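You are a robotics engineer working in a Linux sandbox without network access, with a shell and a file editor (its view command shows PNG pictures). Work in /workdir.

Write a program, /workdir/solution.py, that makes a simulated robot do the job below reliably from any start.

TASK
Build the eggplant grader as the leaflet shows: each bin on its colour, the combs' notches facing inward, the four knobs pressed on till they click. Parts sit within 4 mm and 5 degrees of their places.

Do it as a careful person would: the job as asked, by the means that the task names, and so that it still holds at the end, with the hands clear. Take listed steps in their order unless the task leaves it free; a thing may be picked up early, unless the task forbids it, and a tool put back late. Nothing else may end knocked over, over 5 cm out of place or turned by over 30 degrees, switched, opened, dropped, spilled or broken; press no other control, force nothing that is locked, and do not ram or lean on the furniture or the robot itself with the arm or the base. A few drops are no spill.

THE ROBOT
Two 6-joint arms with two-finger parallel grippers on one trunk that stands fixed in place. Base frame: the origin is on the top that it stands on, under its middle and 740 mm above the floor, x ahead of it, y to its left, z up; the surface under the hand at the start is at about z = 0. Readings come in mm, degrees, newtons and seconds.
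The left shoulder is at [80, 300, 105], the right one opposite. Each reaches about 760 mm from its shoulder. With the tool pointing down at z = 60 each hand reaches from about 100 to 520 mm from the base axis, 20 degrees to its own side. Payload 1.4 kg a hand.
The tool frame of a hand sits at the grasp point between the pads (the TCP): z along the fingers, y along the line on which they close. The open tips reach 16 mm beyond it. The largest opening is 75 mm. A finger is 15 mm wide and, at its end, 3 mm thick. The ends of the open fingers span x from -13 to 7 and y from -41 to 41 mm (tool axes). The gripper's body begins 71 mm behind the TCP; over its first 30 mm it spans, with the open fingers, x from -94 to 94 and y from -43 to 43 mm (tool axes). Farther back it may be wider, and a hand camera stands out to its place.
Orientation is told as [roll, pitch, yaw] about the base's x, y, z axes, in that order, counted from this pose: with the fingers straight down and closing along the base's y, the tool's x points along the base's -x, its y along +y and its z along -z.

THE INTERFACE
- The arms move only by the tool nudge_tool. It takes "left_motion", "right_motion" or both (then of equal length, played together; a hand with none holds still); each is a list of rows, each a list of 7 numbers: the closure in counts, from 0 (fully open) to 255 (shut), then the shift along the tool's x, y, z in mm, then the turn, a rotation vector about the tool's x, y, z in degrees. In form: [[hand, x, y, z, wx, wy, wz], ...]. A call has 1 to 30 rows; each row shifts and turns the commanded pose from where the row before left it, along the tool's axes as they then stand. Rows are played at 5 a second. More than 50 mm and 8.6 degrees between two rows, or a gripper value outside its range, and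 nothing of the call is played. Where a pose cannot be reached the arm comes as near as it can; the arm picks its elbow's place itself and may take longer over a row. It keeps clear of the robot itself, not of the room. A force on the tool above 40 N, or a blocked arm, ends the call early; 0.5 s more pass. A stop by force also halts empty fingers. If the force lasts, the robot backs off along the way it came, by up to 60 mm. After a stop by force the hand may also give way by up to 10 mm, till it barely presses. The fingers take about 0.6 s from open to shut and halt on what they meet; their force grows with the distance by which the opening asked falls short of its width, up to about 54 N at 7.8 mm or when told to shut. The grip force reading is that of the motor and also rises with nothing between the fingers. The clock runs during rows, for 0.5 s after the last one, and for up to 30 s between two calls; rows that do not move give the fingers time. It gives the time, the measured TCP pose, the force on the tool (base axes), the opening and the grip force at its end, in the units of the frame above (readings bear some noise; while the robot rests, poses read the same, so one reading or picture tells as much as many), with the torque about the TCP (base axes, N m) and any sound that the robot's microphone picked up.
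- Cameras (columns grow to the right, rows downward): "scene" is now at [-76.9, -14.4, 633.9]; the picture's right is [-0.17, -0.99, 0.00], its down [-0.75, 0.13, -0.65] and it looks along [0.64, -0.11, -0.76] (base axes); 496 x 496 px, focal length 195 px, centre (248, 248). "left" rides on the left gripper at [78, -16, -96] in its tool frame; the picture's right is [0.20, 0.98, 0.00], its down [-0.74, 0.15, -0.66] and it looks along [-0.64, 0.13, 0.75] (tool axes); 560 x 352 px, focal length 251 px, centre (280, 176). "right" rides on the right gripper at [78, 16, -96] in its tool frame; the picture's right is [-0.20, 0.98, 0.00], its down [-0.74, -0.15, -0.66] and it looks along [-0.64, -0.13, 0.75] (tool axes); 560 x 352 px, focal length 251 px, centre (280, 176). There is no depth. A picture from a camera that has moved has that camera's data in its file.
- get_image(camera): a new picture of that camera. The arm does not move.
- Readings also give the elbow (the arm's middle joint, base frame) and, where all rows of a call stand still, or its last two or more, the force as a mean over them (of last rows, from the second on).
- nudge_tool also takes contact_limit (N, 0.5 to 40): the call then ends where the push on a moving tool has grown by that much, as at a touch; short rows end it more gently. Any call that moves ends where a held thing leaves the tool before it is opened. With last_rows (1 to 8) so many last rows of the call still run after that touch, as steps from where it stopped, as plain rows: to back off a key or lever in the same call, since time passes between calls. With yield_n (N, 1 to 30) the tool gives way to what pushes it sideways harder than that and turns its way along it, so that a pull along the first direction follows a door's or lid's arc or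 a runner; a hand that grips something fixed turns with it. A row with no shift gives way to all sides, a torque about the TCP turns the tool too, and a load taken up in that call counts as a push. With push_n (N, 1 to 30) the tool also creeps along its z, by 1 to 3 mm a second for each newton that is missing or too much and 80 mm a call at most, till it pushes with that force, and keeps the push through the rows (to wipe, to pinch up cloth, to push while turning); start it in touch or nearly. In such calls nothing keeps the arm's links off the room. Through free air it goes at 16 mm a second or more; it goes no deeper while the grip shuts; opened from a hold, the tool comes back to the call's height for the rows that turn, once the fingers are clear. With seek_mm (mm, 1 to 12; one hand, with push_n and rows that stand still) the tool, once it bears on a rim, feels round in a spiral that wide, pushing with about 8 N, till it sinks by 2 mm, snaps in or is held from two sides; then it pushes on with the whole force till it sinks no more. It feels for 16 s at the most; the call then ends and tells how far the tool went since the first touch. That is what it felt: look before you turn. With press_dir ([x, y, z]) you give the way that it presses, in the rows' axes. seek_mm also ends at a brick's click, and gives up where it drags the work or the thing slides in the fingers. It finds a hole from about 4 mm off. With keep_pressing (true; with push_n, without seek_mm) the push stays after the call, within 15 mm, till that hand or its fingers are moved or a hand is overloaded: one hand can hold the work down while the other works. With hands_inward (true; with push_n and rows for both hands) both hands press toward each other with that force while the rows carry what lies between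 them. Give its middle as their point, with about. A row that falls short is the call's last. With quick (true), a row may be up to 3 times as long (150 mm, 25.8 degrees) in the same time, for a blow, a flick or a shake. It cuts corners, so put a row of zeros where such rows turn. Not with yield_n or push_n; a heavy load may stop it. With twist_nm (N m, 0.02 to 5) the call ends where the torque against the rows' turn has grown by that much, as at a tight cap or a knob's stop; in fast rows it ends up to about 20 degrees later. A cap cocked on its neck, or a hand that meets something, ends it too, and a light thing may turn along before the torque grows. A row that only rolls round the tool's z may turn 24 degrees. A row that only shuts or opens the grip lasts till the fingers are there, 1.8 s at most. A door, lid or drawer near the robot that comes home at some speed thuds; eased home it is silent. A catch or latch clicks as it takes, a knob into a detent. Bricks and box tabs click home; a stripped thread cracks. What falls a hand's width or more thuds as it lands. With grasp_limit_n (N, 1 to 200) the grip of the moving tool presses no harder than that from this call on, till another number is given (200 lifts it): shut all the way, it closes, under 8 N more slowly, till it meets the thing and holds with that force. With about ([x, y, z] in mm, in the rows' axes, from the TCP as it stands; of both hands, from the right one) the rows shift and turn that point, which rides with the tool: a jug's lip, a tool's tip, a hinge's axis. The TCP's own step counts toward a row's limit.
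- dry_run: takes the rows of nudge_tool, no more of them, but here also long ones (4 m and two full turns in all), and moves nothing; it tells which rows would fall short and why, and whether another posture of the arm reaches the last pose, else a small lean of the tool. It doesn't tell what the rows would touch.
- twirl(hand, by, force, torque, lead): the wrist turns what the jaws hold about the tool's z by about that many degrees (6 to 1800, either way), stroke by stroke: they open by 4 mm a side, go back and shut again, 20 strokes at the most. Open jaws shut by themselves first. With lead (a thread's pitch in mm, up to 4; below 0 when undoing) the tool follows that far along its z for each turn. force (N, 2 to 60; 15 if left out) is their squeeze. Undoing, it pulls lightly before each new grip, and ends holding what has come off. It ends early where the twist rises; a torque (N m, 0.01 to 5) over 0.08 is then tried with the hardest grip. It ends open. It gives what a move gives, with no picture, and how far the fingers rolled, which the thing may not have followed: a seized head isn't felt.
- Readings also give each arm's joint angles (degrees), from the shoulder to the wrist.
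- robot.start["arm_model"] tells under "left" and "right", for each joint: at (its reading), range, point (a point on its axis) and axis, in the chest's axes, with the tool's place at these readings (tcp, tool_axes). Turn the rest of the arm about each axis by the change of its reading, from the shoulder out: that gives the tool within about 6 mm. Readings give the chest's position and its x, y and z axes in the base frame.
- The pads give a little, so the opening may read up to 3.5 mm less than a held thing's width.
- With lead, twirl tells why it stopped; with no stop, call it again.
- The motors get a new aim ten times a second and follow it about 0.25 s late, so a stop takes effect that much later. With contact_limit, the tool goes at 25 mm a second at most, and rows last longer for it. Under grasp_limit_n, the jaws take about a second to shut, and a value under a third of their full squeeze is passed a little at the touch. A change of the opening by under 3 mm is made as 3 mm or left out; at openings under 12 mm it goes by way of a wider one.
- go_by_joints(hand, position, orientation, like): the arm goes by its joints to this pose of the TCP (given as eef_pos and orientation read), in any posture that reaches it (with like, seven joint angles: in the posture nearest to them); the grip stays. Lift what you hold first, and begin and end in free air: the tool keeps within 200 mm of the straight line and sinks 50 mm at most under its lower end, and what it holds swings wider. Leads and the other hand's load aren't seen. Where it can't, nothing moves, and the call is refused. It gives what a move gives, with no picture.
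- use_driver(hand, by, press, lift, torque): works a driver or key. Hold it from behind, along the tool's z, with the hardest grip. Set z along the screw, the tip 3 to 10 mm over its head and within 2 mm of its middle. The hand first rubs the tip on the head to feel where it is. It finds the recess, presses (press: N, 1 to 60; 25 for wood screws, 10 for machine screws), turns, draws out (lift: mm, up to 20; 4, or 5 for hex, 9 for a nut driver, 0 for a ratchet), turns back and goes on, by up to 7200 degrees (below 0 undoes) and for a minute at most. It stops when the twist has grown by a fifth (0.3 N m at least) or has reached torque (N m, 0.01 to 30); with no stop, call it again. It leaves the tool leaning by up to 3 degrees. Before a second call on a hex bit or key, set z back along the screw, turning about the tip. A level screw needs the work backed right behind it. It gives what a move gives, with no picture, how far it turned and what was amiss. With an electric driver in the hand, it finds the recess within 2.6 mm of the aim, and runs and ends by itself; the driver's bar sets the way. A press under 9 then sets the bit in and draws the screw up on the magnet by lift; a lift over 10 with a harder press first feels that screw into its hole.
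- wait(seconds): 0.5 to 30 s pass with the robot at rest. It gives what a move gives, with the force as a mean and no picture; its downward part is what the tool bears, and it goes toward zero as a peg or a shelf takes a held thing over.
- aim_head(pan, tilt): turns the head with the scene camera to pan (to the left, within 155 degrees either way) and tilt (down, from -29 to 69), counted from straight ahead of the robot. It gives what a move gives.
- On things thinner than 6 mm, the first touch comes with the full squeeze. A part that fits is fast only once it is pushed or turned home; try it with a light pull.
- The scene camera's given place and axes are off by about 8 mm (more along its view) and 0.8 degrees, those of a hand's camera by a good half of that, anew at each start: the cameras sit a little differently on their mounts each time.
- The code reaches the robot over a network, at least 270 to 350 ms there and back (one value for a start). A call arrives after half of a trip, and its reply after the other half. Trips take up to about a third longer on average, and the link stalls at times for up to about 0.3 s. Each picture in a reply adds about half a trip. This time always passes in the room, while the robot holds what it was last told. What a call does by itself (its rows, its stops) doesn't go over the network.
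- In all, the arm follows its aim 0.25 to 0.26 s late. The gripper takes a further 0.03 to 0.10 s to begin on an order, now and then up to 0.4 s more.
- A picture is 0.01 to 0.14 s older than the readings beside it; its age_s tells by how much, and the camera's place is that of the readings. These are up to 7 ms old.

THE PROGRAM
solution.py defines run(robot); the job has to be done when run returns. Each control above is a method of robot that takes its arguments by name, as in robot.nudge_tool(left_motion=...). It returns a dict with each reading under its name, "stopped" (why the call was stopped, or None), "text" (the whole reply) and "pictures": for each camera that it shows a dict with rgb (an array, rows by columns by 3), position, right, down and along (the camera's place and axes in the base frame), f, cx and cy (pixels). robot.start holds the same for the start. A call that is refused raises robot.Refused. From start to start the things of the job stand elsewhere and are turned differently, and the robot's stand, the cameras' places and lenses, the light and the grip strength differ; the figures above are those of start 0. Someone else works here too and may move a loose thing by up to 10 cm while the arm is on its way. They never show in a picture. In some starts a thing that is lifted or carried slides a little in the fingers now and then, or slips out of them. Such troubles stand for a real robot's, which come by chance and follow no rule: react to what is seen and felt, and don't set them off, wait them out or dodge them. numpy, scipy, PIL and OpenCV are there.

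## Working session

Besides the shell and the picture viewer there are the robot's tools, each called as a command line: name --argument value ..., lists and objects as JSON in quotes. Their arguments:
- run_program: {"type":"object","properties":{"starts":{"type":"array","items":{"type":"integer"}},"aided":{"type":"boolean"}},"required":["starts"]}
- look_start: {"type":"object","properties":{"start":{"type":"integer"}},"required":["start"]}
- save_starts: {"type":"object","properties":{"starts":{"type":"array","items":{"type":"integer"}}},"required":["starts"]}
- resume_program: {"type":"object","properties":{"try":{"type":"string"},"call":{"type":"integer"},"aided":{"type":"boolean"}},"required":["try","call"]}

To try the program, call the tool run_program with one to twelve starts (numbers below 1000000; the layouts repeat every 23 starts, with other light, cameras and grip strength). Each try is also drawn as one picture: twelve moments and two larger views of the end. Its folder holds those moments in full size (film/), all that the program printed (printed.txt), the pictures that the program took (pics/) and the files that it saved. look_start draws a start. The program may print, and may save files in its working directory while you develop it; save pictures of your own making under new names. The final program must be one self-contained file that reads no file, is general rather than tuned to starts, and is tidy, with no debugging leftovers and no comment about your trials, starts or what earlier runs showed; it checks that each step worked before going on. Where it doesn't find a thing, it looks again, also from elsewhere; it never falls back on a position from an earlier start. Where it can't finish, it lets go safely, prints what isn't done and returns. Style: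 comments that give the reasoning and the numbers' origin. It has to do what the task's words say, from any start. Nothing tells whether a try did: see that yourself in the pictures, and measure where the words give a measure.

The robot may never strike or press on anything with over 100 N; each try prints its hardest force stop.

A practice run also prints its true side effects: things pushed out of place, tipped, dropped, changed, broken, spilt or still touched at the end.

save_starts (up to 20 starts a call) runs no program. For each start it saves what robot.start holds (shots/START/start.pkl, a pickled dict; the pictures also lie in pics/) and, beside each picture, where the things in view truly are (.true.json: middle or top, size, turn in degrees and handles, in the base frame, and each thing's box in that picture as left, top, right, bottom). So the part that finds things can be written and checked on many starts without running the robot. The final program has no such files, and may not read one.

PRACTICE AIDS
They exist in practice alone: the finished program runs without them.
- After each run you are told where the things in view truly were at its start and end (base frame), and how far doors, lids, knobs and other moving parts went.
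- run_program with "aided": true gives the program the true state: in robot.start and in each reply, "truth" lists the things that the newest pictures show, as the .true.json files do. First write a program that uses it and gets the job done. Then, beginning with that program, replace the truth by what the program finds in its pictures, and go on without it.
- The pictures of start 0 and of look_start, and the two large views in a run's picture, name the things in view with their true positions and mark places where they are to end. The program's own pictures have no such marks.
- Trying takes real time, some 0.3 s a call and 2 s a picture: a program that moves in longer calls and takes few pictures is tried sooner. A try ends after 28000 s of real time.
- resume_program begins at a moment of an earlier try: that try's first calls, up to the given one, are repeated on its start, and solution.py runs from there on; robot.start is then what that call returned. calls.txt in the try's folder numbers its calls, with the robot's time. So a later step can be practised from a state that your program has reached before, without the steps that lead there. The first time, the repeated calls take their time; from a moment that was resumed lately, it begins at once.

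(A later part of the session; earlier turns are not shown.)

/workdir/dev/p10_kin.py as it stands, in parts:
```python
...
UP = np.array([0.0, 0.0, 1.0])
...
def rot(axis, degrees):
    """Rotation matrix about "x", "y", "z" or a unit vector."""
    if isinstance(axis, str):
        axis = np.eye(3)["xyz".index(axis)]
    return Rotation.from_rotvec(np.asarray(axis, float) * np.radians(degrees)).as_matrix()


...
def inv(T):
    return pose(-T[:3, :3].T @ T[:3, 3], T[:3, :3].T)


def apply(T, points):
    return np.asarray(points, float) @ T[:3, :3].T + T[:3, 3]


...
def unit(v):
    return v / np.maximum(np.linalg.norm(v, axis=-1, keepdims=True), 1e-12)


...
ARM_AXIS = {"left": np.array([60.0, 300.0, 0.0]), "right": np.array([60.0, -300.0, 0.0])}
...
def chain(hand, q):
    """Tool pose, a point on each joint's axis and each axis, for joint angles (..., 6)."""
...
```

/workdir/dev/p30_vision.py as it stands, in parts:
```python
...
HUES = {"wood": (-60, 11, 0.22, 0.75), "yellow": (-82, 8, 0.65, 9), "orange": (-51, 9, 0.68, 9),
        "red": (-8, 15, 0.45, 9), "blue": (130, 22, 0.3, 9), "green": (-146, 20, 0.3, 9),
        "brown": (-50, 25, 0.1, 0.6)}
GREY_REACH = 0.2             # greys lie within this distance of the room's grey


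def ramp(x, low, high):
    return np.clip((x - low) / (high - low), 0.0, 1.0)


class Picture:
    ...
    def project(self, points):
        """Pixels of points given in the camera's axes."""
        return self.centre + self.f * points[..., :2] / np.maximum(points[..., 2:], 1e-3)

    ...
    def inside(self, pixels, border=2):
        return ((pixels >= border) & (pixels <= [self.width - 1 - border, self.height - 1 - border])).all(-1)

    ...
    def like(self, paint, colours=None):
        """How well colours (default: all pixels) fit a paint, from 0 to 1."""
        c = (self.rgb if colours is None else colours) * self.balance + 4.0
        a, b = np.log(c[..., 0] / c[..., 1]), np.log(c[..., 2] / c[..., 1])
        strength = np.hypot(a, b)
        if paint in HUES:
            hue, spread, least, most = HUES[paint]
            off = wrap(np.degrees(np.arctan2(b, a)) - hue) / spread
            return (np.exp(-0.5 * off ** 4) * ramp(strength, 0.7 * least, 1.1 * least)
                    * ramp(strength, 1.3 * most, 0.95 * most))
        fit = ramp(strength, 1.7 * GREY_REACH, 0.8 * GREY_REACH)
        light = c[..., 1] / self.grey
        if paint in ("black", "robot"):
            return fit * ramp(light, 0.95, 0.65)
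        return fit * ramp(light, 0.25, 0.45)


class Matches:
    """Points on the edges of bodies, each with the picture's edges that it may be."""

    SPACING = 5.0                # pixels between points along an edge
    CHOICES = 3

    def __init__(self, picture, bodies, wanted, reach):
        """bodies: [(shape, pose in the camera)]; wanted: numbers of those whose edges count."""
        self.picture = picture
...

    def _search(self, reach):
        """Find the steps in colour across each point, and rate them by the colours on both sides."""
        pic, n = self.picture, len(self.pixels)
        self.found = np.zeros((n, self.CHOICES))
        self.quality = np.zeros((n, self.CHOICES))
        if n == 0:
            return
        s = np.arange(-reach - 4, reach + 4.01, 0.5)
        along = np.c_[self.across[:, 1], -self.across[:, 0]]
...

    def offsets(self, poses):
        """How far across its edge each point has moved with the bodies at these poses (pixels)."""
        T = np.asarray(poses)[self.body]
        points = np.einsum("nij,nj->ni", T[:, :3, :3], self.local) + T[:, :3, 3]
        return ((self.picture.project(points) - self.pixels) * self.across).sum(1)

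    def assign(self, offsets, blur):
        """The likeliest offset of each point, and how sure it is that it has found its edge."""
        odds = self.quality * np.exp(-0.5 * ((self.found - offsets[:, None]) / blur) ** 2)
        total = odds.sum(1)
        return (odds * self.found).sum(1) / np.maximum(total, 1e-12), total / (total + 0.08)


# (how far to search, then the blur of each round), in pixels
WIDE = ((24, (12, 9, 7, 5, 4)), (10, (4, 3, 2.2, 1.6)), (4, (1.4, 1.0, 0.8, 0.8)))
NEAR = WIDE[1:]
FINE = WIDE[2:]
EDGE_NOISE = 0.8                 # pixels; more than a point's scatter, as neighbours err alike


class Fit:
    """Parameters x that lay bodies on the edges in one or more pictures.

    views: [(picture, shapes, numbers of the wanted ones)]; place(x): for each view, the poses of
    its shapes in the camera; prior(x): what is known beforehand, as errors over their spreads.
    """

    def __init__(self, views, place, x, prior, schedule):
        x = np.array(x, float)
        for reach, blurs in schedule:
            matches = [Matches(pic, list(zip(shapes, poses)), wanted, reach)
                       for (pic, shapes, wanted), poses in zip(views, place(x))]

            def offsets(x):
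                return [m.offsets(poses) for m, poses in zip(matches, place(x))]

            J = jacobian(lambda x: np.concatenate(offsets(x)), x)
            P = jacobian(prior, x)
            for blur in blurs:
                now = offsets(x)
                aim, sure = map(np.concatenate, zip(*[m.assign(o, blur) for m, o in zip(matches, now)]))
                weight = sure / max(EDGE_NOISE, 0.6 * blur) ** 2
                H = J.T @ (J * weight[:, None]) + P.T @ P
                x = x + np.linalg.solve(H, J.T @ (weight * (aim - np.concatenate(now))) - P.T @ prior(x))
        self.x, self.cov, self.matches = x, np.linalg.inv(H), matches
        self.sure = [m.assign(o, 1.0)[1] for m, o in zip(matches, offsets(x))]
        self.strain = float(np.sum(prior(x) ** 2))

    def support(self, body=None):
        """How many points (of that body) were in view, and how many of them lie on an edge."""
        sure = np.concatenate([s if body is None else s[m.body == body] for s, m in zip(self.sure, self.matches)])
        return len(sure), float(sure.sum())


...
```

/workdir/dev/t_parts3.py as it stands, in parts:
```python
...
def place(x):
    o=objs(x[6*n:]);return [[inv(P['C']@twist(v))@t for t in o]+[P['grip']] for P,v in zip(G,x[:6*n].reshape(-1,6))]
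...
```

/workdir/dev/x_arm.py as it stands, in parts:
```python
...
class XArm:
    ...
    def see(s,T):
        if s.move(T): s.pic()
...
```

View /workdir/v/b.png

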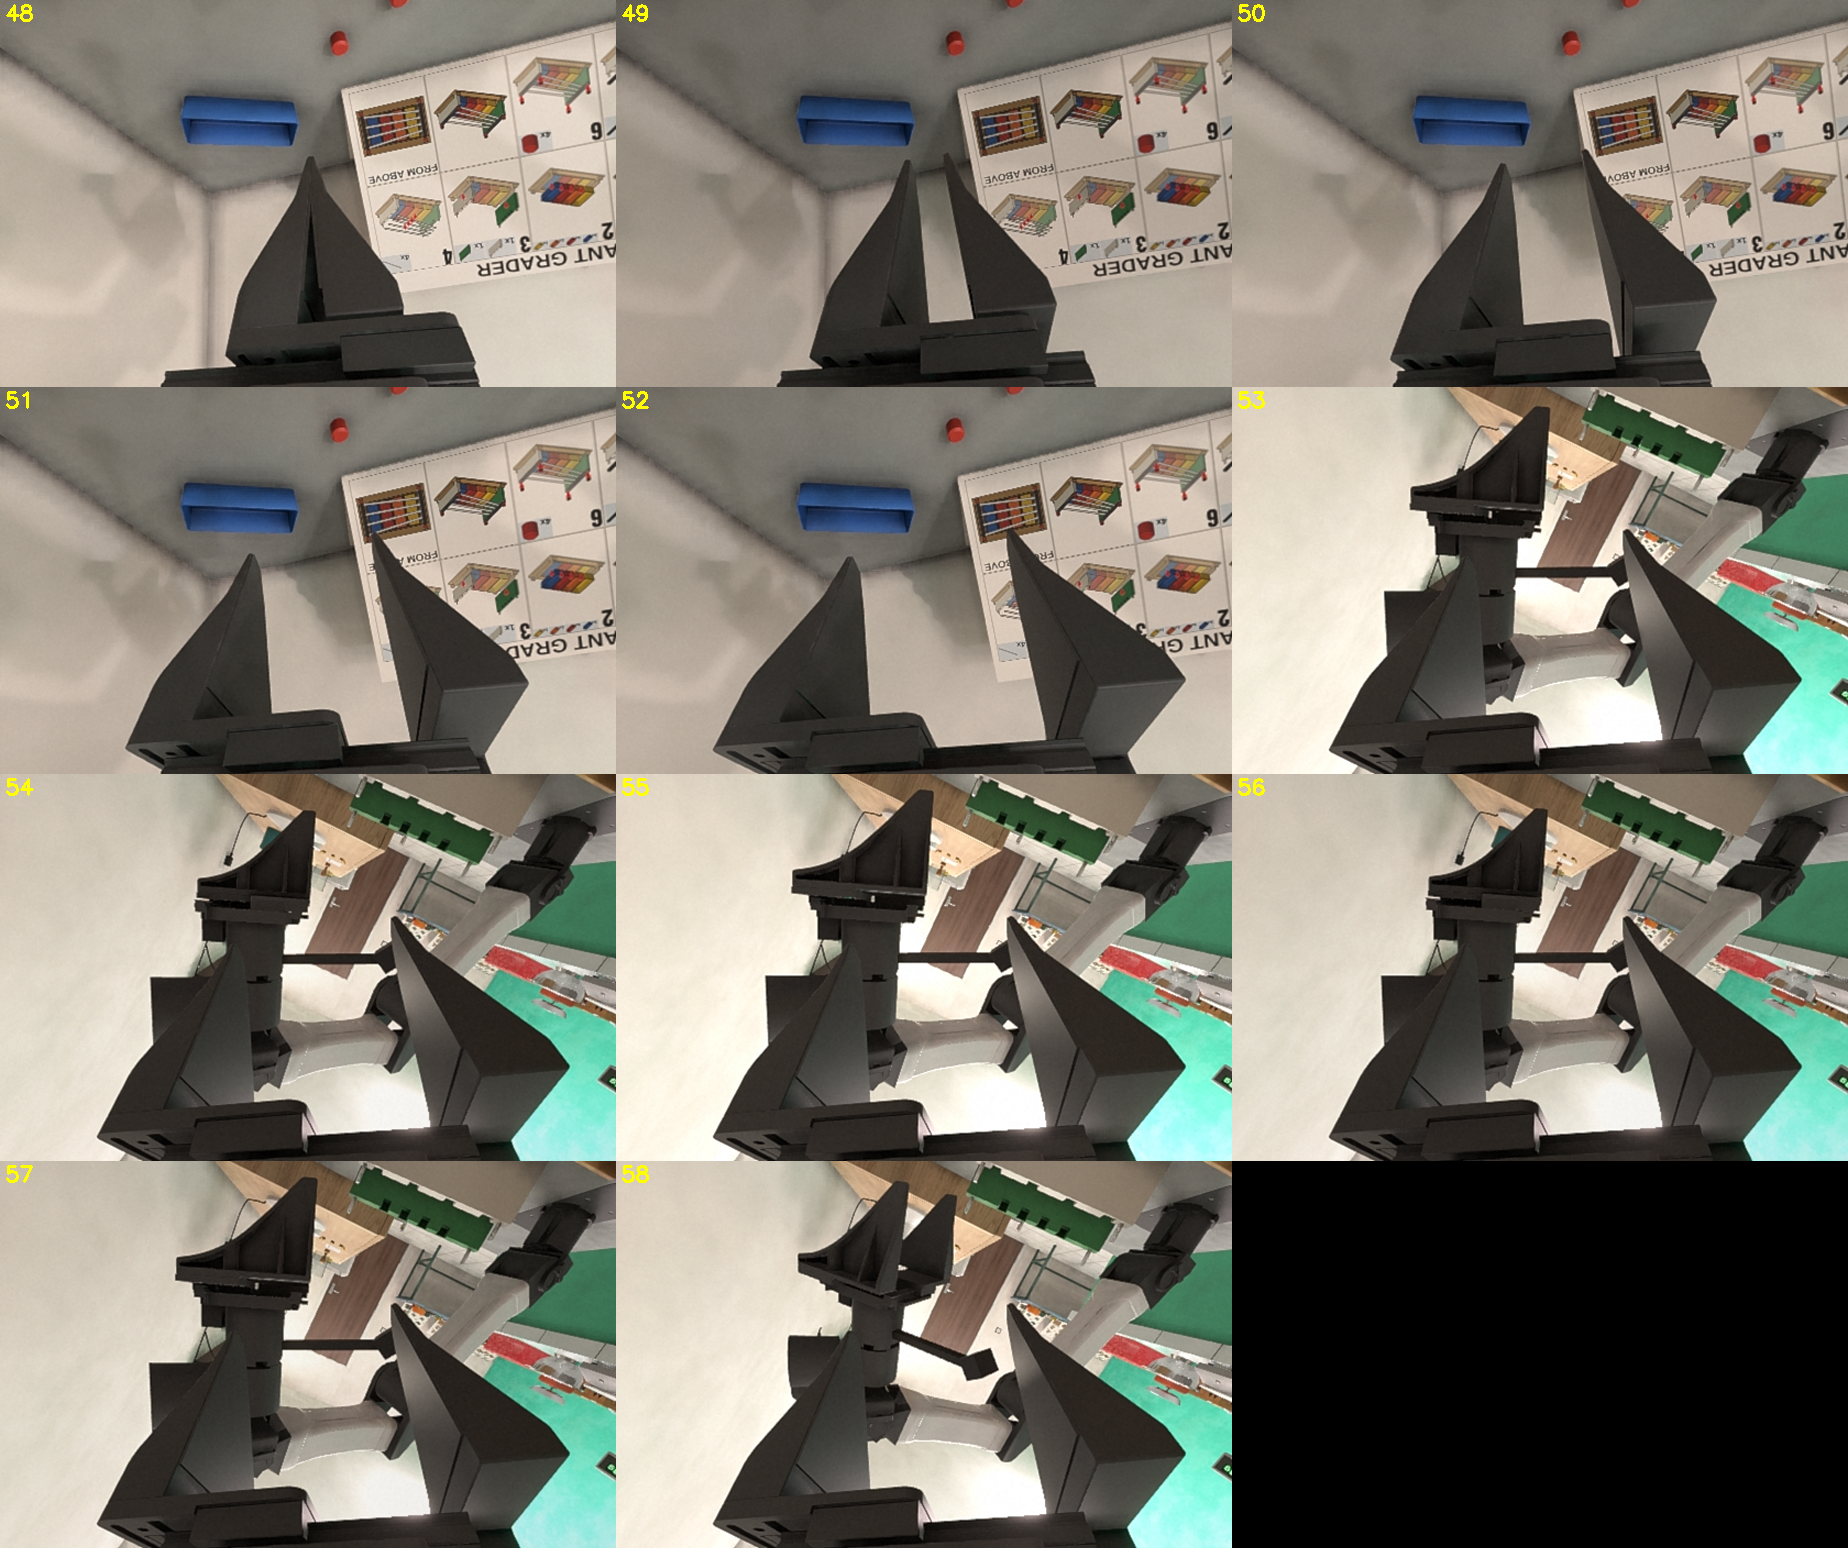

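```bash
cd /workdir && mkdir -p old && cp dev/p2*.py dev/p30_vision.py old/ && rm dev/A.pkl dev/A2.pkl
cat > dev/p20_shapes.py <<'E'


# ---------------------------------------------------------------------------
# Shapes: convex solids that hide and collide, and edges to find in pictures
# ---------------------------------------------------------------------------

MAX_PLANES = 12
PAINTS = ("table", "wood", "yellow", "orange", "red", "blue", "green", "white", "black",
          "steel", "brown", "robot")
PAINT = {name: i for i, name in enumerate(PAINTS)}


def hull_planes(corners):
    """Outward planes (n, d; n.x + d <= 0 inside) of a convex solid."""
    planes = ConvexHull(corners).equations
    same = np.abs(planes[:, None] - planes[None]).max(-1) < 1e-5
    return planes[~np.tril(same, -1).any(1)]


def box_corners(x, y, z):
    return np.array([(a, b, c) for a in x for b in y for c in z], float)


def ring(centre, radius, count=10):
    """Points of a level circle."""
    a = np.arange(count) * 2 * np.pi / count
    return np.asarray(centre, float) + radius * np.c_[np.cos(a), np.sin(a), 0 * a]


def dotted(points, spacing):
    """Points along a polyline, no farther apart than spacing."""
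    points = np.asarray(points, float)
    pieces = [np.linspace(a, b, int(np.linalg.norm(b - a) / spacing) + 1, endpoint=False)
              for a, b in zip(points, points[1:])]
    return np.concatenate(pieces + [points[-1:]])


class Shape:
    """A rigid part in its own axes."""

    def __init__(self):
        self.corners = []
        self.planes = np.zeros((0, MAX_PLANES, 4))
        self.paints = []
        self.low, self.high = np.full(3, np.inf), np.full(3, -np.inf)
        self.edges = []          # (from, to)
        self.rounds = []         # cylinders, whose outline depends on the view: (from, to, radius)
        self.marks = []          # what to search for: (paint, heights, point on it, point beside it)

    def solid(self, corners, paint):
        corners = np.asarray(corners, float)
        planes = hull_planes(corners)
        self.corners.append(corners)
        self.planes = np.concatenate([self.planes, planes[None, np.arange(MAX_PLANES) % len(planes)]])
        self.paints.append(PAINT[paint])
        self.low, self.high = np.minimum(self.low, corners.min(0)), np.maximum(self.high, corners.max(0))

    def line(self, points, closed=False):
        points = np.asarray(points, float)
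        for i in range(len(points) - (not closed)):
            self.edges.append((points[i], points[(i + 1) % len(points)]))

    def rectangle(self, x, y, z):
        self.line([(x[0], y[0], z), (x[1], y[0], z), (x[1], y[1], z), (x[0], y[1], z)], closed=True)

    def uprights(self, x, y, z):
        for a in x:
            for b in y:
                self.line([(a, b, z[0]), (a, b, z[1])])

    def box(self, x, y, z, paint):
        self.solid(box_corners(x, y, z), paint)

    def block(self, x, y, z, paint):
        """A box with its upper and upright edges."""
        self.box(x, y, z, paint)
        self.rectangle(x, y, z[1])
        self.uprights(x, y, z)

    def post(self, x, y, z, radius, paint):
        """Upright cylinder."""
        self.solid(np.r_[ring((x, y, z[0]), radius), ring((x, y, z[1]), radius)], paint)
        self.rounds.append((np.array([x, y, z[0]], float), np.array([x, y, z[1]], float), radius))

    def mark(self, x, y, heights, paint, margin, count):
        """Mark a rectangle that is long in y by pairs of points, margin inside and outside its sides."""
        inset = min(margin, (x[1] - x[0]) / 2)
        for side in (0, 1):
            out = 2 * side - 1
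            for b in np.linspace(y[0], y[1], 2 * count + 1)[1::2]:
                self.marks.append((paint, heights, (x[side] - out * inset, b), (x[side] + out * margin, b)))
            for a in np.linspace(x[0] + inset, x[1] - inset, count // 2 + 2)[1:-1]:
                self.marks.append((paint, heights, (a, y[side] - out * margin), (a, y[side] + out * margin)))

    def hull(self):
        return box_corners(*zip(self.low, self.high))

    def outline(self, eye):
        """All edges as seen from eye (in the shape's axes), as an array (n, 2, 3)."""
        edges = list(self.edges)
        for a, b, radius in self.rounds:
            axis = unit(b - a)
            to_eye = eye - a - axis * np.dot(eye - a, axis)
            c = min(radius / max(np.linalg.norm(to_eye), 1e-6), 1.0)
            to_eye = unit(to_eye)
            for side in (-1, 1):
                off = radius * (c * to_eye + side * np.sqrt(1 - c * c) * np.cross(axis, to_eye))
                edges.append((a + off, b + off))
        return np.array(edges).reshape(-1, 2, 3)

    def distance(self, points, enough):
        """How far points are from the shape at least; beyond enough, just from its bounding box."""
        far = np.linalg.norm(np.maximum(np.maximum(self.low - points, points - self.high), 0), axis=-1)
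        near = far < enough
        if near.any():
            planes = self.planes.reshape(-1, 4).astype(np.float32)
            heights = points[near].astype(np.float32) @ planes[:, :3].T + planes[:, 3]
            exact = heights.reshape(len(heights), -1, MAX_PLANES).max(2).min(1)
            far[near] = np.where(far[near] > 0, np.maximum(far[near], exact), exact)
        return far


def cast(bodies, rays):
    """First hit of rays from the origin on bodies [(shape, pose)].

    Gives the ray parameter, the paint, the face's normal and the body's number (-1: none).
    """
    depth = np.full(len(rays), np.inf)
    paint = np.zeros(len(rays), int)
    normal = np.zeros((len(rays), 3))
    owner = np.full(len(rays), -1)
    directions = unit(rays)

    def aimed_at(corners, among):
        towards = unit(corners.mean(0))
        cone = (unit(corners) @ towards).min()
        return among[directions[among] @ towards >= cone] if cone > 0 else among

    for number, (shape, T) in enumerate(bodies):
        around = aimed_at(apply(T, shape.hull()), np.arange(len(rays)))
        for corners, planes, colour in zip(shape.corners, shape.planes, shape.paints) if len(around) else ():
            near = aimed_at(apply(T, corners), around)
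            if not len(near):
                continue
            n = planes[:, :3] @ T[:3, :3].T
            slope = n @ rays[near].T
            t = (n @ T[:3, 3] - planes[:, 3])[:, None] / np.where(np.abs(slope) < 1e-9, 1e-9, slope)
            entries = np.where(slope < 0, t, -np.inf)
            enter = entries.max(0)
            hit = (enter < np.where(slope >= 0, t, np.inf).min(0)) & (enter > 0) & (enter < depth[near])
            rows = near[hit]
            depth[rows], paint[rows], owner[rows] = enter[hit], colour, number
            normal[rows] = n[entries[:, hit].argmax(0)]
    return depth, paint, normal, owner


def behind_balls(points, balls):
    """Which points are hidden from the origin by balls (rows of x, y, z, radius)."""
    reach = np.linalg.norm(points, axis=1, keepdims=True)
    along = np.clip(points / reach @ balls[:, :3].T, 0, reach)
    apart = (balls[:, :3] ** 2).sum(1) - 2 * along * (points / reach @ balls[:, :3].T) + along ** 2
    return (apart < balls[:, 3] ** 2).any(1)
E
cat > dev/p25_parts.py <<'E'


# ---------------------------------------------------------------------------
# The robot's body and the parts.  Sizes in mm, measured in close pictures.
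# ---------------------------------------------------------------------------

FULL_OPENING = 75.0
TIP = 16.0                   # the fingers end this far beyond the TCP


@lru_cache(maxsize=200)
def gripper_shape(opening):
    """Two fins, straight on the camera's side (+x), and the body."""
    shape = Shape()
    for side in (-1, 1):
        def at(x, out, z):
            return np.array([x, side * (opening / 2 + out), z])

        tip_in, tip_out, tip_back = at(6.1, -0.3, 14.5), at(6.1, 2.6, 14.5), at(-5.4, -0.3, 14.5)
        knee_in, knee_out, knee_back = at(6.2, 1.25, -12.2), at(6.2, 7.3, -12.2), at(-32.2, 1.25, -12.2)
        root_in, root_out, root_back = at(6.4, 3.45, -50), at(6.4, 22.8, -50), at(-94, 3.45, -50)
        shape.solid([tip_in, tip_out, tip_back, knee_in, knee_out, knee_back], "robot")
        shape.solid([knee_in, knee_out, knee_back, root_in, root_out, root_back, at(-94, 3, -42)], "robot")
        shape.box((-94, 7), (root_in[1], root_out[1] + side), (-75, -50), "robot")
        shape.line([root_in, knee_in, tip_in, tip_out, knee_out, 0.1 * knee_out + 0.9 * root_out])
        shape.line([tip_in, tip_back, knee_back])
    shape.box((-94, 12), (-45, 45), (-100, -60), "robot")
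    return shape


@lru_cache(maxsize=200)
def hand_balls(hand, opening):
    """Balls (x, y, z, radius; tool axes) that cover the hand.  Points on the fingers come last."""
    side = 1 if hand == "right" else -1
    balls = [(88, 16 * side, -108, 27), (55, 12 * side, -112, 14), (30, 9 * side, -112, 14),
             (5, 6 * side, -112, 14), (-44, 0, -112, 36), (-44, 0, -148, 36), (-84, 0, -102, 22)]
    balls += [(x, y, -75, 26) for x in (-76, -44, -12) for y in (-24, 24)]
    balls += [(x, k * (opening / 2 + out), -60, 15) for x, out in ((-5, 12), (-40, 8), (-80, 2)) for k in (-1, 1)]
    # The fin's edges as (x, outward from the pad, z): closely dotted where it goes between parts
    lower = [(7, 7.5, -12), (6.5, 2.8, TIP), (-6, 2, TIP), (-32, 3, -12), (-15, 6, -12)]
    inner = [(7, 1, -12), (6.5, 0, TIP), (-6, 0, TIP), (-32, 1, -12)]
    upper = [(7, 12, -22), (7, 23, -50), (-40, 13, -42), (-94, 6, -40), (-60, 4, -28), (-40, 3, -18)]
    fin = np.r_[dotted(lower, 5), dotted(inner, 6), dotted(upper, 14)]
    for k in (-1, 1):
        balls += [(x, k * (opening / 2 + out), z, 0) for x, out, z in fin]
    return np.array(balls, float)


def link_balls(points, axes):
    """Balls (..., n, 4) that cover an arm's links, from the foot outward, given its chain."""
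    foot, shoulder, elbow, wrist, cross = np.moveaxis(points, -2, 0)[:5]
    motor = -axes[..., 4, :]           # the motor of joint 5 stands out along its axis
    balls = [(foot + 35 * UP, 52), (foot + 105 * UP, 58)]
    balls += [(shoulder + s * (elbow - shoulder), r) for s, r in ((0.2, 42), (0.4, 40), (0.6, 44), (0.8, 52), (1, 58))]
    balls += [(elbow + s * (wrist - elbow), r) for s, r in ((0.2, 62), (0.4, 55), (0.6, 46), (0.8, 42), (1, 44))]
    balls += [(cross, 38), (cross + 68 * motor, 42), ((cross + wrist) / 2 + 50 * motor, 38)]
    return np.stack([np.concatenate([p, np.full_like(p[..., :1], r)], -1) for p, r in balls], -2)


def stand_shape():
    """The head's pole and the plates that the arms stand on."""
    shape = Shape()
    shape.box((-50, 50), (-50, 50), (0, 45), "robot")
    shape.box((-25, 25), (-25, 25), (45, 520), "robot")
    for x, y, _ in ARM_AXIS.values():
        shape.box((x - 40, x + 40), (y - 104, y + 104), (0, 10), "robot")
    return shape


# The base's own axes: x from the yellow end to the blue end, y away from the labels.
# Every part has about 1.5 mm of play in its place.
BOARD = 12.0                 # top of the board
RAIL_TOP = 32.0
CELLS = {"yellow": -91.05, "orange": -30.35, "red": 30.35, "blue": 91.05}
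SLOT = 139.2                 # x of each comb's middle


def base_shape():
    shape = Shape()
    shape.block((-163, 163), (-114, 114), (0, BOARD), "wood")
    shape.rectangle((-163, 163), (-114, 114), 0)
    shape.mark((-163, 163), (-114, 114), (6,), "wood", 7, 4)
    for colour, x in CELLS.items():
        for half, y in ((24.1, (-68.3, 68.3)), (27.1, (-110.1, -86.1))):
            shape.box((x - half, x + half), y, (BOARD, BOARD + 0.2), colour)
            shape.rectangle((x - half, x + half), y, BOARD + 0.2)
        shape.mark((x - 24, x + 24), (-110, 68), (BOARD,), colour, 9, 2)
    for x in (-60.7, 0, 60.7):
        shape.box((x - 0.9, x + 0.9), (-77, 77), (BOARD, BOARD + 5), "wood")
    for side in (-1, 1):
        shape.box((-120.5, 120.5), (side * 77, side * 81.5), (BOARD, BOARD + 5), "wood")
        x = side * SLOT
        for k in (-1, 1):
            shape.block((x + k * 9.5, x + k * 15.2), (-80, 80), (BOARD, RAIL_TOP), "wood")
            shape.block((x - 11.4, x + 11.4), (k * 105.5, k * 112), (BOARD, RAIL_TOP), "wood")
    return shape


BIN_HEIGHT = 40.0
BIN_RIM = (27.8, 75.3)       # half sizes at the rim and at the foot
BIN_FOOT = (25.5, 72.5)


def bin_shape(colour):
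    shape = Shape()
    levels = [(*BIN_RIM, BIN_HEIGHT), (*BIN_FOOT, 0)]
    shape.box((-BIN_FOOT[0], BIN_FOOT[0]), (-BIN_FOOT[1], BIN_FOOT[1]), (0, 2), colour)
    for side in (-1, 1):
        walls = [(inward, end) for inward in (0, 2) for end in (-1, 1)]
        shape.solid([(side * (x - t), k * (y - 2), z) for x, y, z in levels for t, k in walls], colour)
        shape.solid([(k * (x - 2), side * (y - t), z) for x, y, z in levels for t, k in walls], colour)
        for x, y, z in levels:         # the corners are rounded
            shape.line([(side * x, 6 - y, z), (side * x, y - 6, z)])
            shape.line([(6 - x, side * y, z), (x - 6, side * y, z)])
    shape.mark((-27, 27), (-74, 74), (4, 20, 36), colour, 7, 4)
    return shape


# A comb's own axes: y along it, x to the side on which its pockets are open.
COMB_TOP = {"green": 105.2, "white": 80.6}
POCKETS = {"green": (-46.1, -15.4, 15.4, 46.1), "white": (-76.0, -25.2, 25.2, 76.0)}
POCKET_DEPTH = 12.4
POCKET_BACK = -4.75
PIN = 94.4                   # y of the pins, and of the keeper bar's holes
PIN_LENGTH = 23.0


def comb_shape(colour):
    shape = Shape()
    top, floor = COMB_TOP[colour], COMB_TOP[colour] - POCKET_DEPTH
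    shape.box((-8, 8), (-104, 104), (0, floor), colour)
    shape.box((-8, POCKET_BACK), (-104, 104), (floor, top), colour)
    shape.line([(8, -104, top), (-8, -104, top), (-8, 104, top), (8, 104, top)])
    shape.uprights((-8, 8), (-104, 104), (0, top))
    shape.rectangle((-8, 8), (-104, 104), 0)
    cuts = [-104] + [y + k * 6.5 for y in POCKETS[colour] for k in (-1, 1)] + [104]
    for a, b in zip(cuts[::2], cuts[1::2]):
        shape.box((POCKET_BACK, 8), (a, b), (floor, top), colour)
        shape.line([(8, a, top), (8, b, top)])
    for a, b in zip(cuts[1::2], cuts[2::2]):
        shape.line([(8, a, top), (POCKET_BACK, a, top), (POCKET_BACK, b, top), (8, b, top),
                    (8, b, floor), (8, a, floor)], closed=True)
    for y in (-PIN, PIN):
        shape.post(0, y, (top, top + PIN_LENGTH), 2.7, "steel")
    # The white comb's sides can be as grey as the table; only its top stands out.
    shape.mark((-8, 8), (-104, 104), (top - 2,) if colour == "white" else (top - 40, top - 3), colour, 6, 4)
    return shape


HOLDER_FLOOR = 8.0


def holder_shape():
    shape = Shape()
    shape.block((-50, 50), (-90, 90), (0, HOLDER_FLOOR), "brown")
    for side in (-1, 1):
        for x in ((-46, -36.5), (-17.5, 17.5), (36.5, 46)):
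            shape.box(x, (side * 62, side * 76), (HOLDER_FLOOR, 22), "brown")
    shape.mark((-50, 50), (-90, 90), (HOLDER_FLOOR,), "black", 6, 2)
    return shape


ROD_HALF = 143.0             # a rod lies along its own y
ROD_RADIUS = 5.0
RACK_SLOTS = (-46.2, -15.4, 15.4, 46.2)
RACK_HEIGHT = 18.0           # of the rods' axes


def rod_shape():
    shape = Shape()
    ends = [ring((0, 0, y), ROD_RADIUS)[:, [0, 2, 1]] for y in (-ROD_HALF, ROD_HALF)]
    shape.solid(np.concatenate(ends), "steel")
    shape.rounds.append((np.array([0, -ROD_HALF, 0]), np.array([0, ROD_HALF, 0]), ROD_RADIUS))
    for end in ends:
        shape.line(end, closed=True)
    shape.mark((-5, 5), (-ROD_HALF, ROD_HALF), (0,), "steel", 7, 4)
    return shape


def rack_shape():
    shape = Shape()
    shape.box((-12, 12), (-80, 80), (0, 4), "brown")
    cuts = [-60] + [x + k * 6.5 for x in RACK_SLOTS for k in (-1, 1)] + [60]
    for y in ((-94, -80), (80, 94)):
        shape.box((-60, 60), y, (0, RACK_HEIGHT - ROD_RADIUS), "brown")
        for x in zip(cuts[::2], cuts[1::2]):
            shape.box(x, y, (RACK_HEIGHT - ROD_RADIUS, 23), "brown")
    return shape


KEEPER_HEIGHT = 13.8


def keeper_shape():
    shape = Shape()
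    shape.block((-8, 8), (-104, 104), (0, KEEPER_HEIGHT), "black")
    shape.rectangle((-8, 8), (-104, 104), 0)
    for y in (-PIN, PIN):              # a hole looks like a darker disc
        shape.solid(np.r_[ring((0, y, KEEPER_HEIGHT), 3.55), ring((0, y, KEEPER_HEIGHT + 0.1), 3.55)], "robot")
        shape.line(ring((0, y, KEEPER_HEIGHT), 3.55), closed=True)
    shape.mark((-8, 8), (-104, 104), (4, 11), "black", 6, 4)
    return shape


KNOB_RADIUS = 9.35
KNOB_HEIGHT = 18.0
KNOB_SHOULDER = 15.8         # where its chamfer begins


def knob_shape():
    shape = Shape()
    shape.post(0, 0, (0, KNOB_SHOULDER), KNOB_RADIUS, "red")
    shape.solid(np.r_[ring((0, 0, KNOB_SHOULDER), KNOB_RADIUS), ring((0, 0, KNOB_HEIGHT), 7)], "red")
    for z in (0, KNOB_SHOULDER):
        shape.line(ring((0, 0, z), 1.02 * KNOB_RADIUS, 12), closed=True)
    shape.marks = [("red", (5, 13), 3 * p[:2], 16 * p[:2]) for p in ring((0, 0, 0), 1, 8)]
    return shape


def leaflet_shape():
    """A sheet of 420 x 300 on a wedge of 60 degrees; the origin is the middle of its lower edge."""
    shape = Shape()
    shape.solid([(x, y, z) for x, z in ((0, 0), (150, 0), (150, 260)) for y in (-210, 210)], "white")
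    shape.line([(60, -210, 104), (0, -210, 0), (0, 210, 0), (60, 210, 104)])
    shape.marks = [("white", (0,), (12, y), (-12, y)) for y in np.linspace(-190, 190, 8)]
    shape.marks += [("white", (z,), (z * 0.58, k * 196), (z * 0.58, k * 224)) for z in (10, 25, 40) for k in (-1, 1)]
    return shape
E
python - <<'E'
s=open('/workdir/dev/p30_vision.py').read()
i=s.index('class Matches:');j=s.index('    def _search(self, reach):')
s=s[:i]+'''class Outline:
    """The points on the edges of bodies that a camera should see."""

    SPACING = 5.0                # pixels between points along an edge

    def __init__(self, picture, bodies, wanted, balls):
        """bodies: [(shape, pose in the camera)]; wanted: their numbers; balls: what else hides."""
        self.picture = picture
        self._sample(bodies, wanted)
        self._keep(~behind_balls(self.points, balls))
        self._drop_hidden(bodies)
        _, edge, counts = np.unique(self.body * 1000 + self.edge, return_inverse=True, return_counts=True)
        self.fellows = counts[edge]
        # Shading shifts all points of an edge alike, so a long edge is worth less than their sum.
        self.variance = POINT_NOISE ** 2 + self.fellows * EDGE_NOISE ** 2

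    def _keep(self, rows):
        for name in ("body", "edge", "local", "points", "pixels", "across"):
            setattr(self, name, getattr(self, name)[rows])

    def _sample(self, bodies, wanted):
        pic, columns = self.picture, []
        for number in wanted:
            shape, T = bodies[number]
            edges = shape.outline(inv(T)[:3, 3])
            ends = apply(T, edges)
            # Steps that look equally long from where each edge is nearest
            nearest = np.maximum(ends[..., 2].min(1), 0.5 * ends[..., 2].mean(1)).clip(40)
            length = np.linalg.norm(ends[:, 1] - ends[:, 0], axis=1) * pic.f / nearest
            on_screen = np.linalg.norm(np.diff(pic.project(ends), axis=1)[:, 0], axis=1)
            counts = np.maximum(np.minimum(length, on_screen) / self.SPACING, 1).astype(int)
            edge = np.repeat(np.arange(len(edges)), counts)
            share = (np.arange(len(edge)) - np.repeat(np.cumsum(counts) - counts, counts) + 0.5) / counts[edge]
            step = edges[edge, 1] - edges[edge, 0]
            local = edges[edge, 0] + share[:, None] * step
            columns.append((np.full(len(edge), number), edge, local, apply(T, local),
                            apply(T, local + 0.1 * unit(step))))
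        self.body, self.edge, self.local, self.points, ahead = map(np.concatenate, zip(*columns))
        self.pixels = pic.project(self.points)
        along = unit(pic.project(ahead) - self.pixels)
        self.across = np.c_[-along[:, 1], along[:, 0]]
        self._keep((self.points[:, 2] > 20) & pic.inside(self.pixels, 4))

    def _drop_hidden(self, bodies):
        """Keep points in plain view where the paint, the face or the depth changes across the edge."""
        n = len(self.pixels)
        offsets = np.array([0.0, -1.2, 1.2, -4.0, 4.0])
        rays = self.picture.rays(self.pixels + offsets[:, None, None] * self.across)
        depth, paint, normal, owner = (v.reshape((5, n) + v.shape[1:]) for v in cast(bodies, rays.reshape(-1, 3)))
        z = self.points[:, 2]
        in_view = depth[0] > z - 1.5 - 0.004 * z
        # Something else in front and close by may lie a little off where it is believed to be.
        in_view &= ~((owner[1:] != self.body) & (depth[1:] < z - 15)).any(0)
        with np.errstate(invalid="ignore"):
            changes = ((paint[1] != paint[2]) | ((normal[1] * normal[2]).sum(1) < 0.85)
                       | (np.abs(depth[1] - depth[2]) > 25))
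        rows = in_view & changes & ((owner[1] == self.body) | (owner[2] == self.body))
        self.sides = paint[1:3, rows]
        self._keep(rows)

    def offsets(self, poses):
        """How far across its edge each point has moved with the bodies at these poses (pixels)."""
        T = np.asarray(poses)[self.body]
        points = np.einsum("nij,nj->ni", T[:, :3, :3], self.local) + T[:, :3, 3]
        return ((self.picture.project(points) - self.pixels) * self.across).sum(1)

    def information(self, rows, frame):
        """What those points tell about a common shift (mm) and turn (degrees) in frame's axes."""
        p, across = self.points[rows], self.across[rows]
        slope = np.c_[across, -(across * p[:, :2]).sum(1) / p[:, 2]] * self.picture.f / p[:, 2:]
        slope = slope @ frame[:3, :3]
        J = np.c_[slope, np.radians(np.cross(apply(inv(frame), p), slope))]
        return J.T @ (J / self.variance[rows, None])


class Matches(Outline):
    """Those points, each with the picture's edges that it may be."""

    CHOICES = 3

    def __init__(self, picture, bodies, wanted, balls, reach):
        super().__init__(picture, bodies, wanted, balls)
        self._search(reach)

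'''+s[j:]
i=s.index('    def offsets(self, poses):',s.index('    def _search'));j=s.index('    def assign(')
s=s[:i]+s[j:]
i=s.index('# (how far to search')
s=s[:i]+'''# (how far to search, then the blur of each round), in pixels
WIDE = ((24, (12, 9, 7, 5, 4)), (10, (4, 3, 2.2, 1.6)), (4, (1.4, 1.0, 0.8, 0.8)))
NEAR = WIDE[1:]


class Fit:
    """Parameters w, each of unit spread beforehand, that lay bodies on the edges in a picture.

    place(w) gives the poses of all shapes in the camera; wanted are the numbers of those that count.
    """

    def __init__(self, picture, shapes, wanted, balls, place, w, schedule):
        for reach, blurs in schedule:
            matches = Matches(picture, list(zip(shapes, place(w))), wanted, balls, reach)
            J = jacobian(lambda v: matches.offsets(place(v)), w)
            for blur in blurs:
                now = matches.offsets(place(w))
                aim, sure = matches.assign(now, blur)
                weight = sure / np.maximum(matches.variance, (0.6 * blur) ** 2)
                H = J.T @ (J * weight[:, None]) + np.eye(len(w))
                w = w + np.linalg.solve(H, J.T @ (weight * (aim - now)) - w)
        self.w, self.cov, self.matches = w, np.linalg.inv(H), matches
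        self.sure = matches.assign(matches.offsets(place(w)), 1.0)[1]

    def support(self, body):
        """How many of a body's points were in view, and what share of its edges was found.

        Short edges count nearly as much as long ones: only they show a slide along the long ones.
        """
        rows = self.matches.body == body
        weight = self.matches.fellows[rows] ** -0.6
        return int(rows.sum()), float(weight @ self.sure[rows] / max(weight.sum(), 1e-9))


def jacobian(function, x, step=1e-3):
    y = function(x)
    return np.array([(function(x + step * e) - y) / step for e in np.eye(len(x))]).T.reshape(len(y), len(x))


def search(picture, camera, marks, hidden, area, grain, period):
    """The likeliest level poses (score, x, y, yaw) of a thing with these marks, best first.

    The picture is laid on level planes at the marks' heights.  Where all heights of a mark show its
    paint, there is the thing's footprint, from whichever side it is seen.  hidden(paint, height)
    masks pixels that tell nothing; area is ((x from, to), (y from, to)); period is that of its yaw.
    """
    points = np.array([mark[2:] for mark in marks], float)
    radius = np.linalg.norm(points, axis=2).max()
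    pad = int(radius / grain) + 2
    xs, ys = (np.arange(a - pad * grain, b + (pad + 1) * grain, grain) for a, b in area)
    plane = np.stack(np.meshgrid(xs, ys, 0.0, indexing="ij"), -1)[:, :, 0]
    maps = {}
    for paint, heights in {mark[:2] for mark in marks}:
        values = np.where(hidden(paint, min(heights)), np.nan, picture.standing_out(paint)).astype(np.float32)
        layers = []
        for z in heights:
            seen = apply(inv(camera), plane + z * UP)
            pixels = np.where(seen[..., 2:] > 30, picture.project(seen), -9).astype(np.float32)
            layers.append(cv2.remap(values, pixels[..., 0], pixels[..., 1], cv2.INTER_LINEAR, borderValue=np.nan))
        maps[paint, heights] = np.fmin.reduce(layers)
    size = len(xs) - 2 * pad, len(ys) - 2 * pad
    best, best_yaw = np.full(size, -1.0, np.float32), np.zeros(size)
    for yaw in np.linspace(0, period, int(np.radians(period) * radius / (1.4 * grain)) + 1, endpoint=False):
        steps = np.round(points @ rot("z", yaw)[:2, :2].T / grain).astype(int) + pad
        score = np.zeros(size, np.float32)
        for mark, pair in zip(marks, steps):
            on, beside = (maps[mark[:2]][i:i + size[0], j:j + size[1]] for i, j in pair)
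            contrast = np.clip(on - beside, -0.3, 1)
            score += np.where(np.isnan(contrast), UNSEEN_MARK, contrast)
        best_yaw[score > best] = yaw
        best = np.maximum(best, score)
    best /= len(marks)
    peaks = []
    for _ in range(3):
        i, j = np.unravel_index(best.argmax(), size)
        peaks.append((float(best[i, j]), xs[i + pad], ys[j + pad], best_yaw[i, j]))
        cv2.circle(best, (int(j), int(i)), int(20 / grain), -1.0, -1)
    return peaks
'''
s=s.replace('''GREY_REACH = 0.2             # greys lie within this distance of the room's grey
''','''GREY_REACH = 0.2             # greys lie within this distance of the room's grey
POINT_NOISE = 0.5            # pixels: scatter of a point on an edge
EDGE_NOISE = 0.2             # pixels: error that all points of an edge share
UNSEEN_MARK = 0.2            # a hidden mark scores more than one that is seen to be missing
''')
s=s.replace('''        return fit * ramp(light, 0.25, 0.45)
''','''        return fit * ramp(light, 0.25, 0.45)

    def standing_out(self, paint):
        """A map that is higher by about 1 on that paint than on the table beside it."""
        if paint in HUES:
            return self.like(paint)
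        # Things are lighter or darker than the table by a factor of e ** 0.4 or more.
        light = np.log(self.rgb.mean(2) + 8) / 0.4
        colourful = np.max([self.like(hue) for hue in HUES if hue != "brown"], 0)
        return (-light if paint == "black" else light) - 1.5 * colourful
''')
open('/workdir/dev/p30_vision.py','w').write(s)
E
```

```text
(no output)
```

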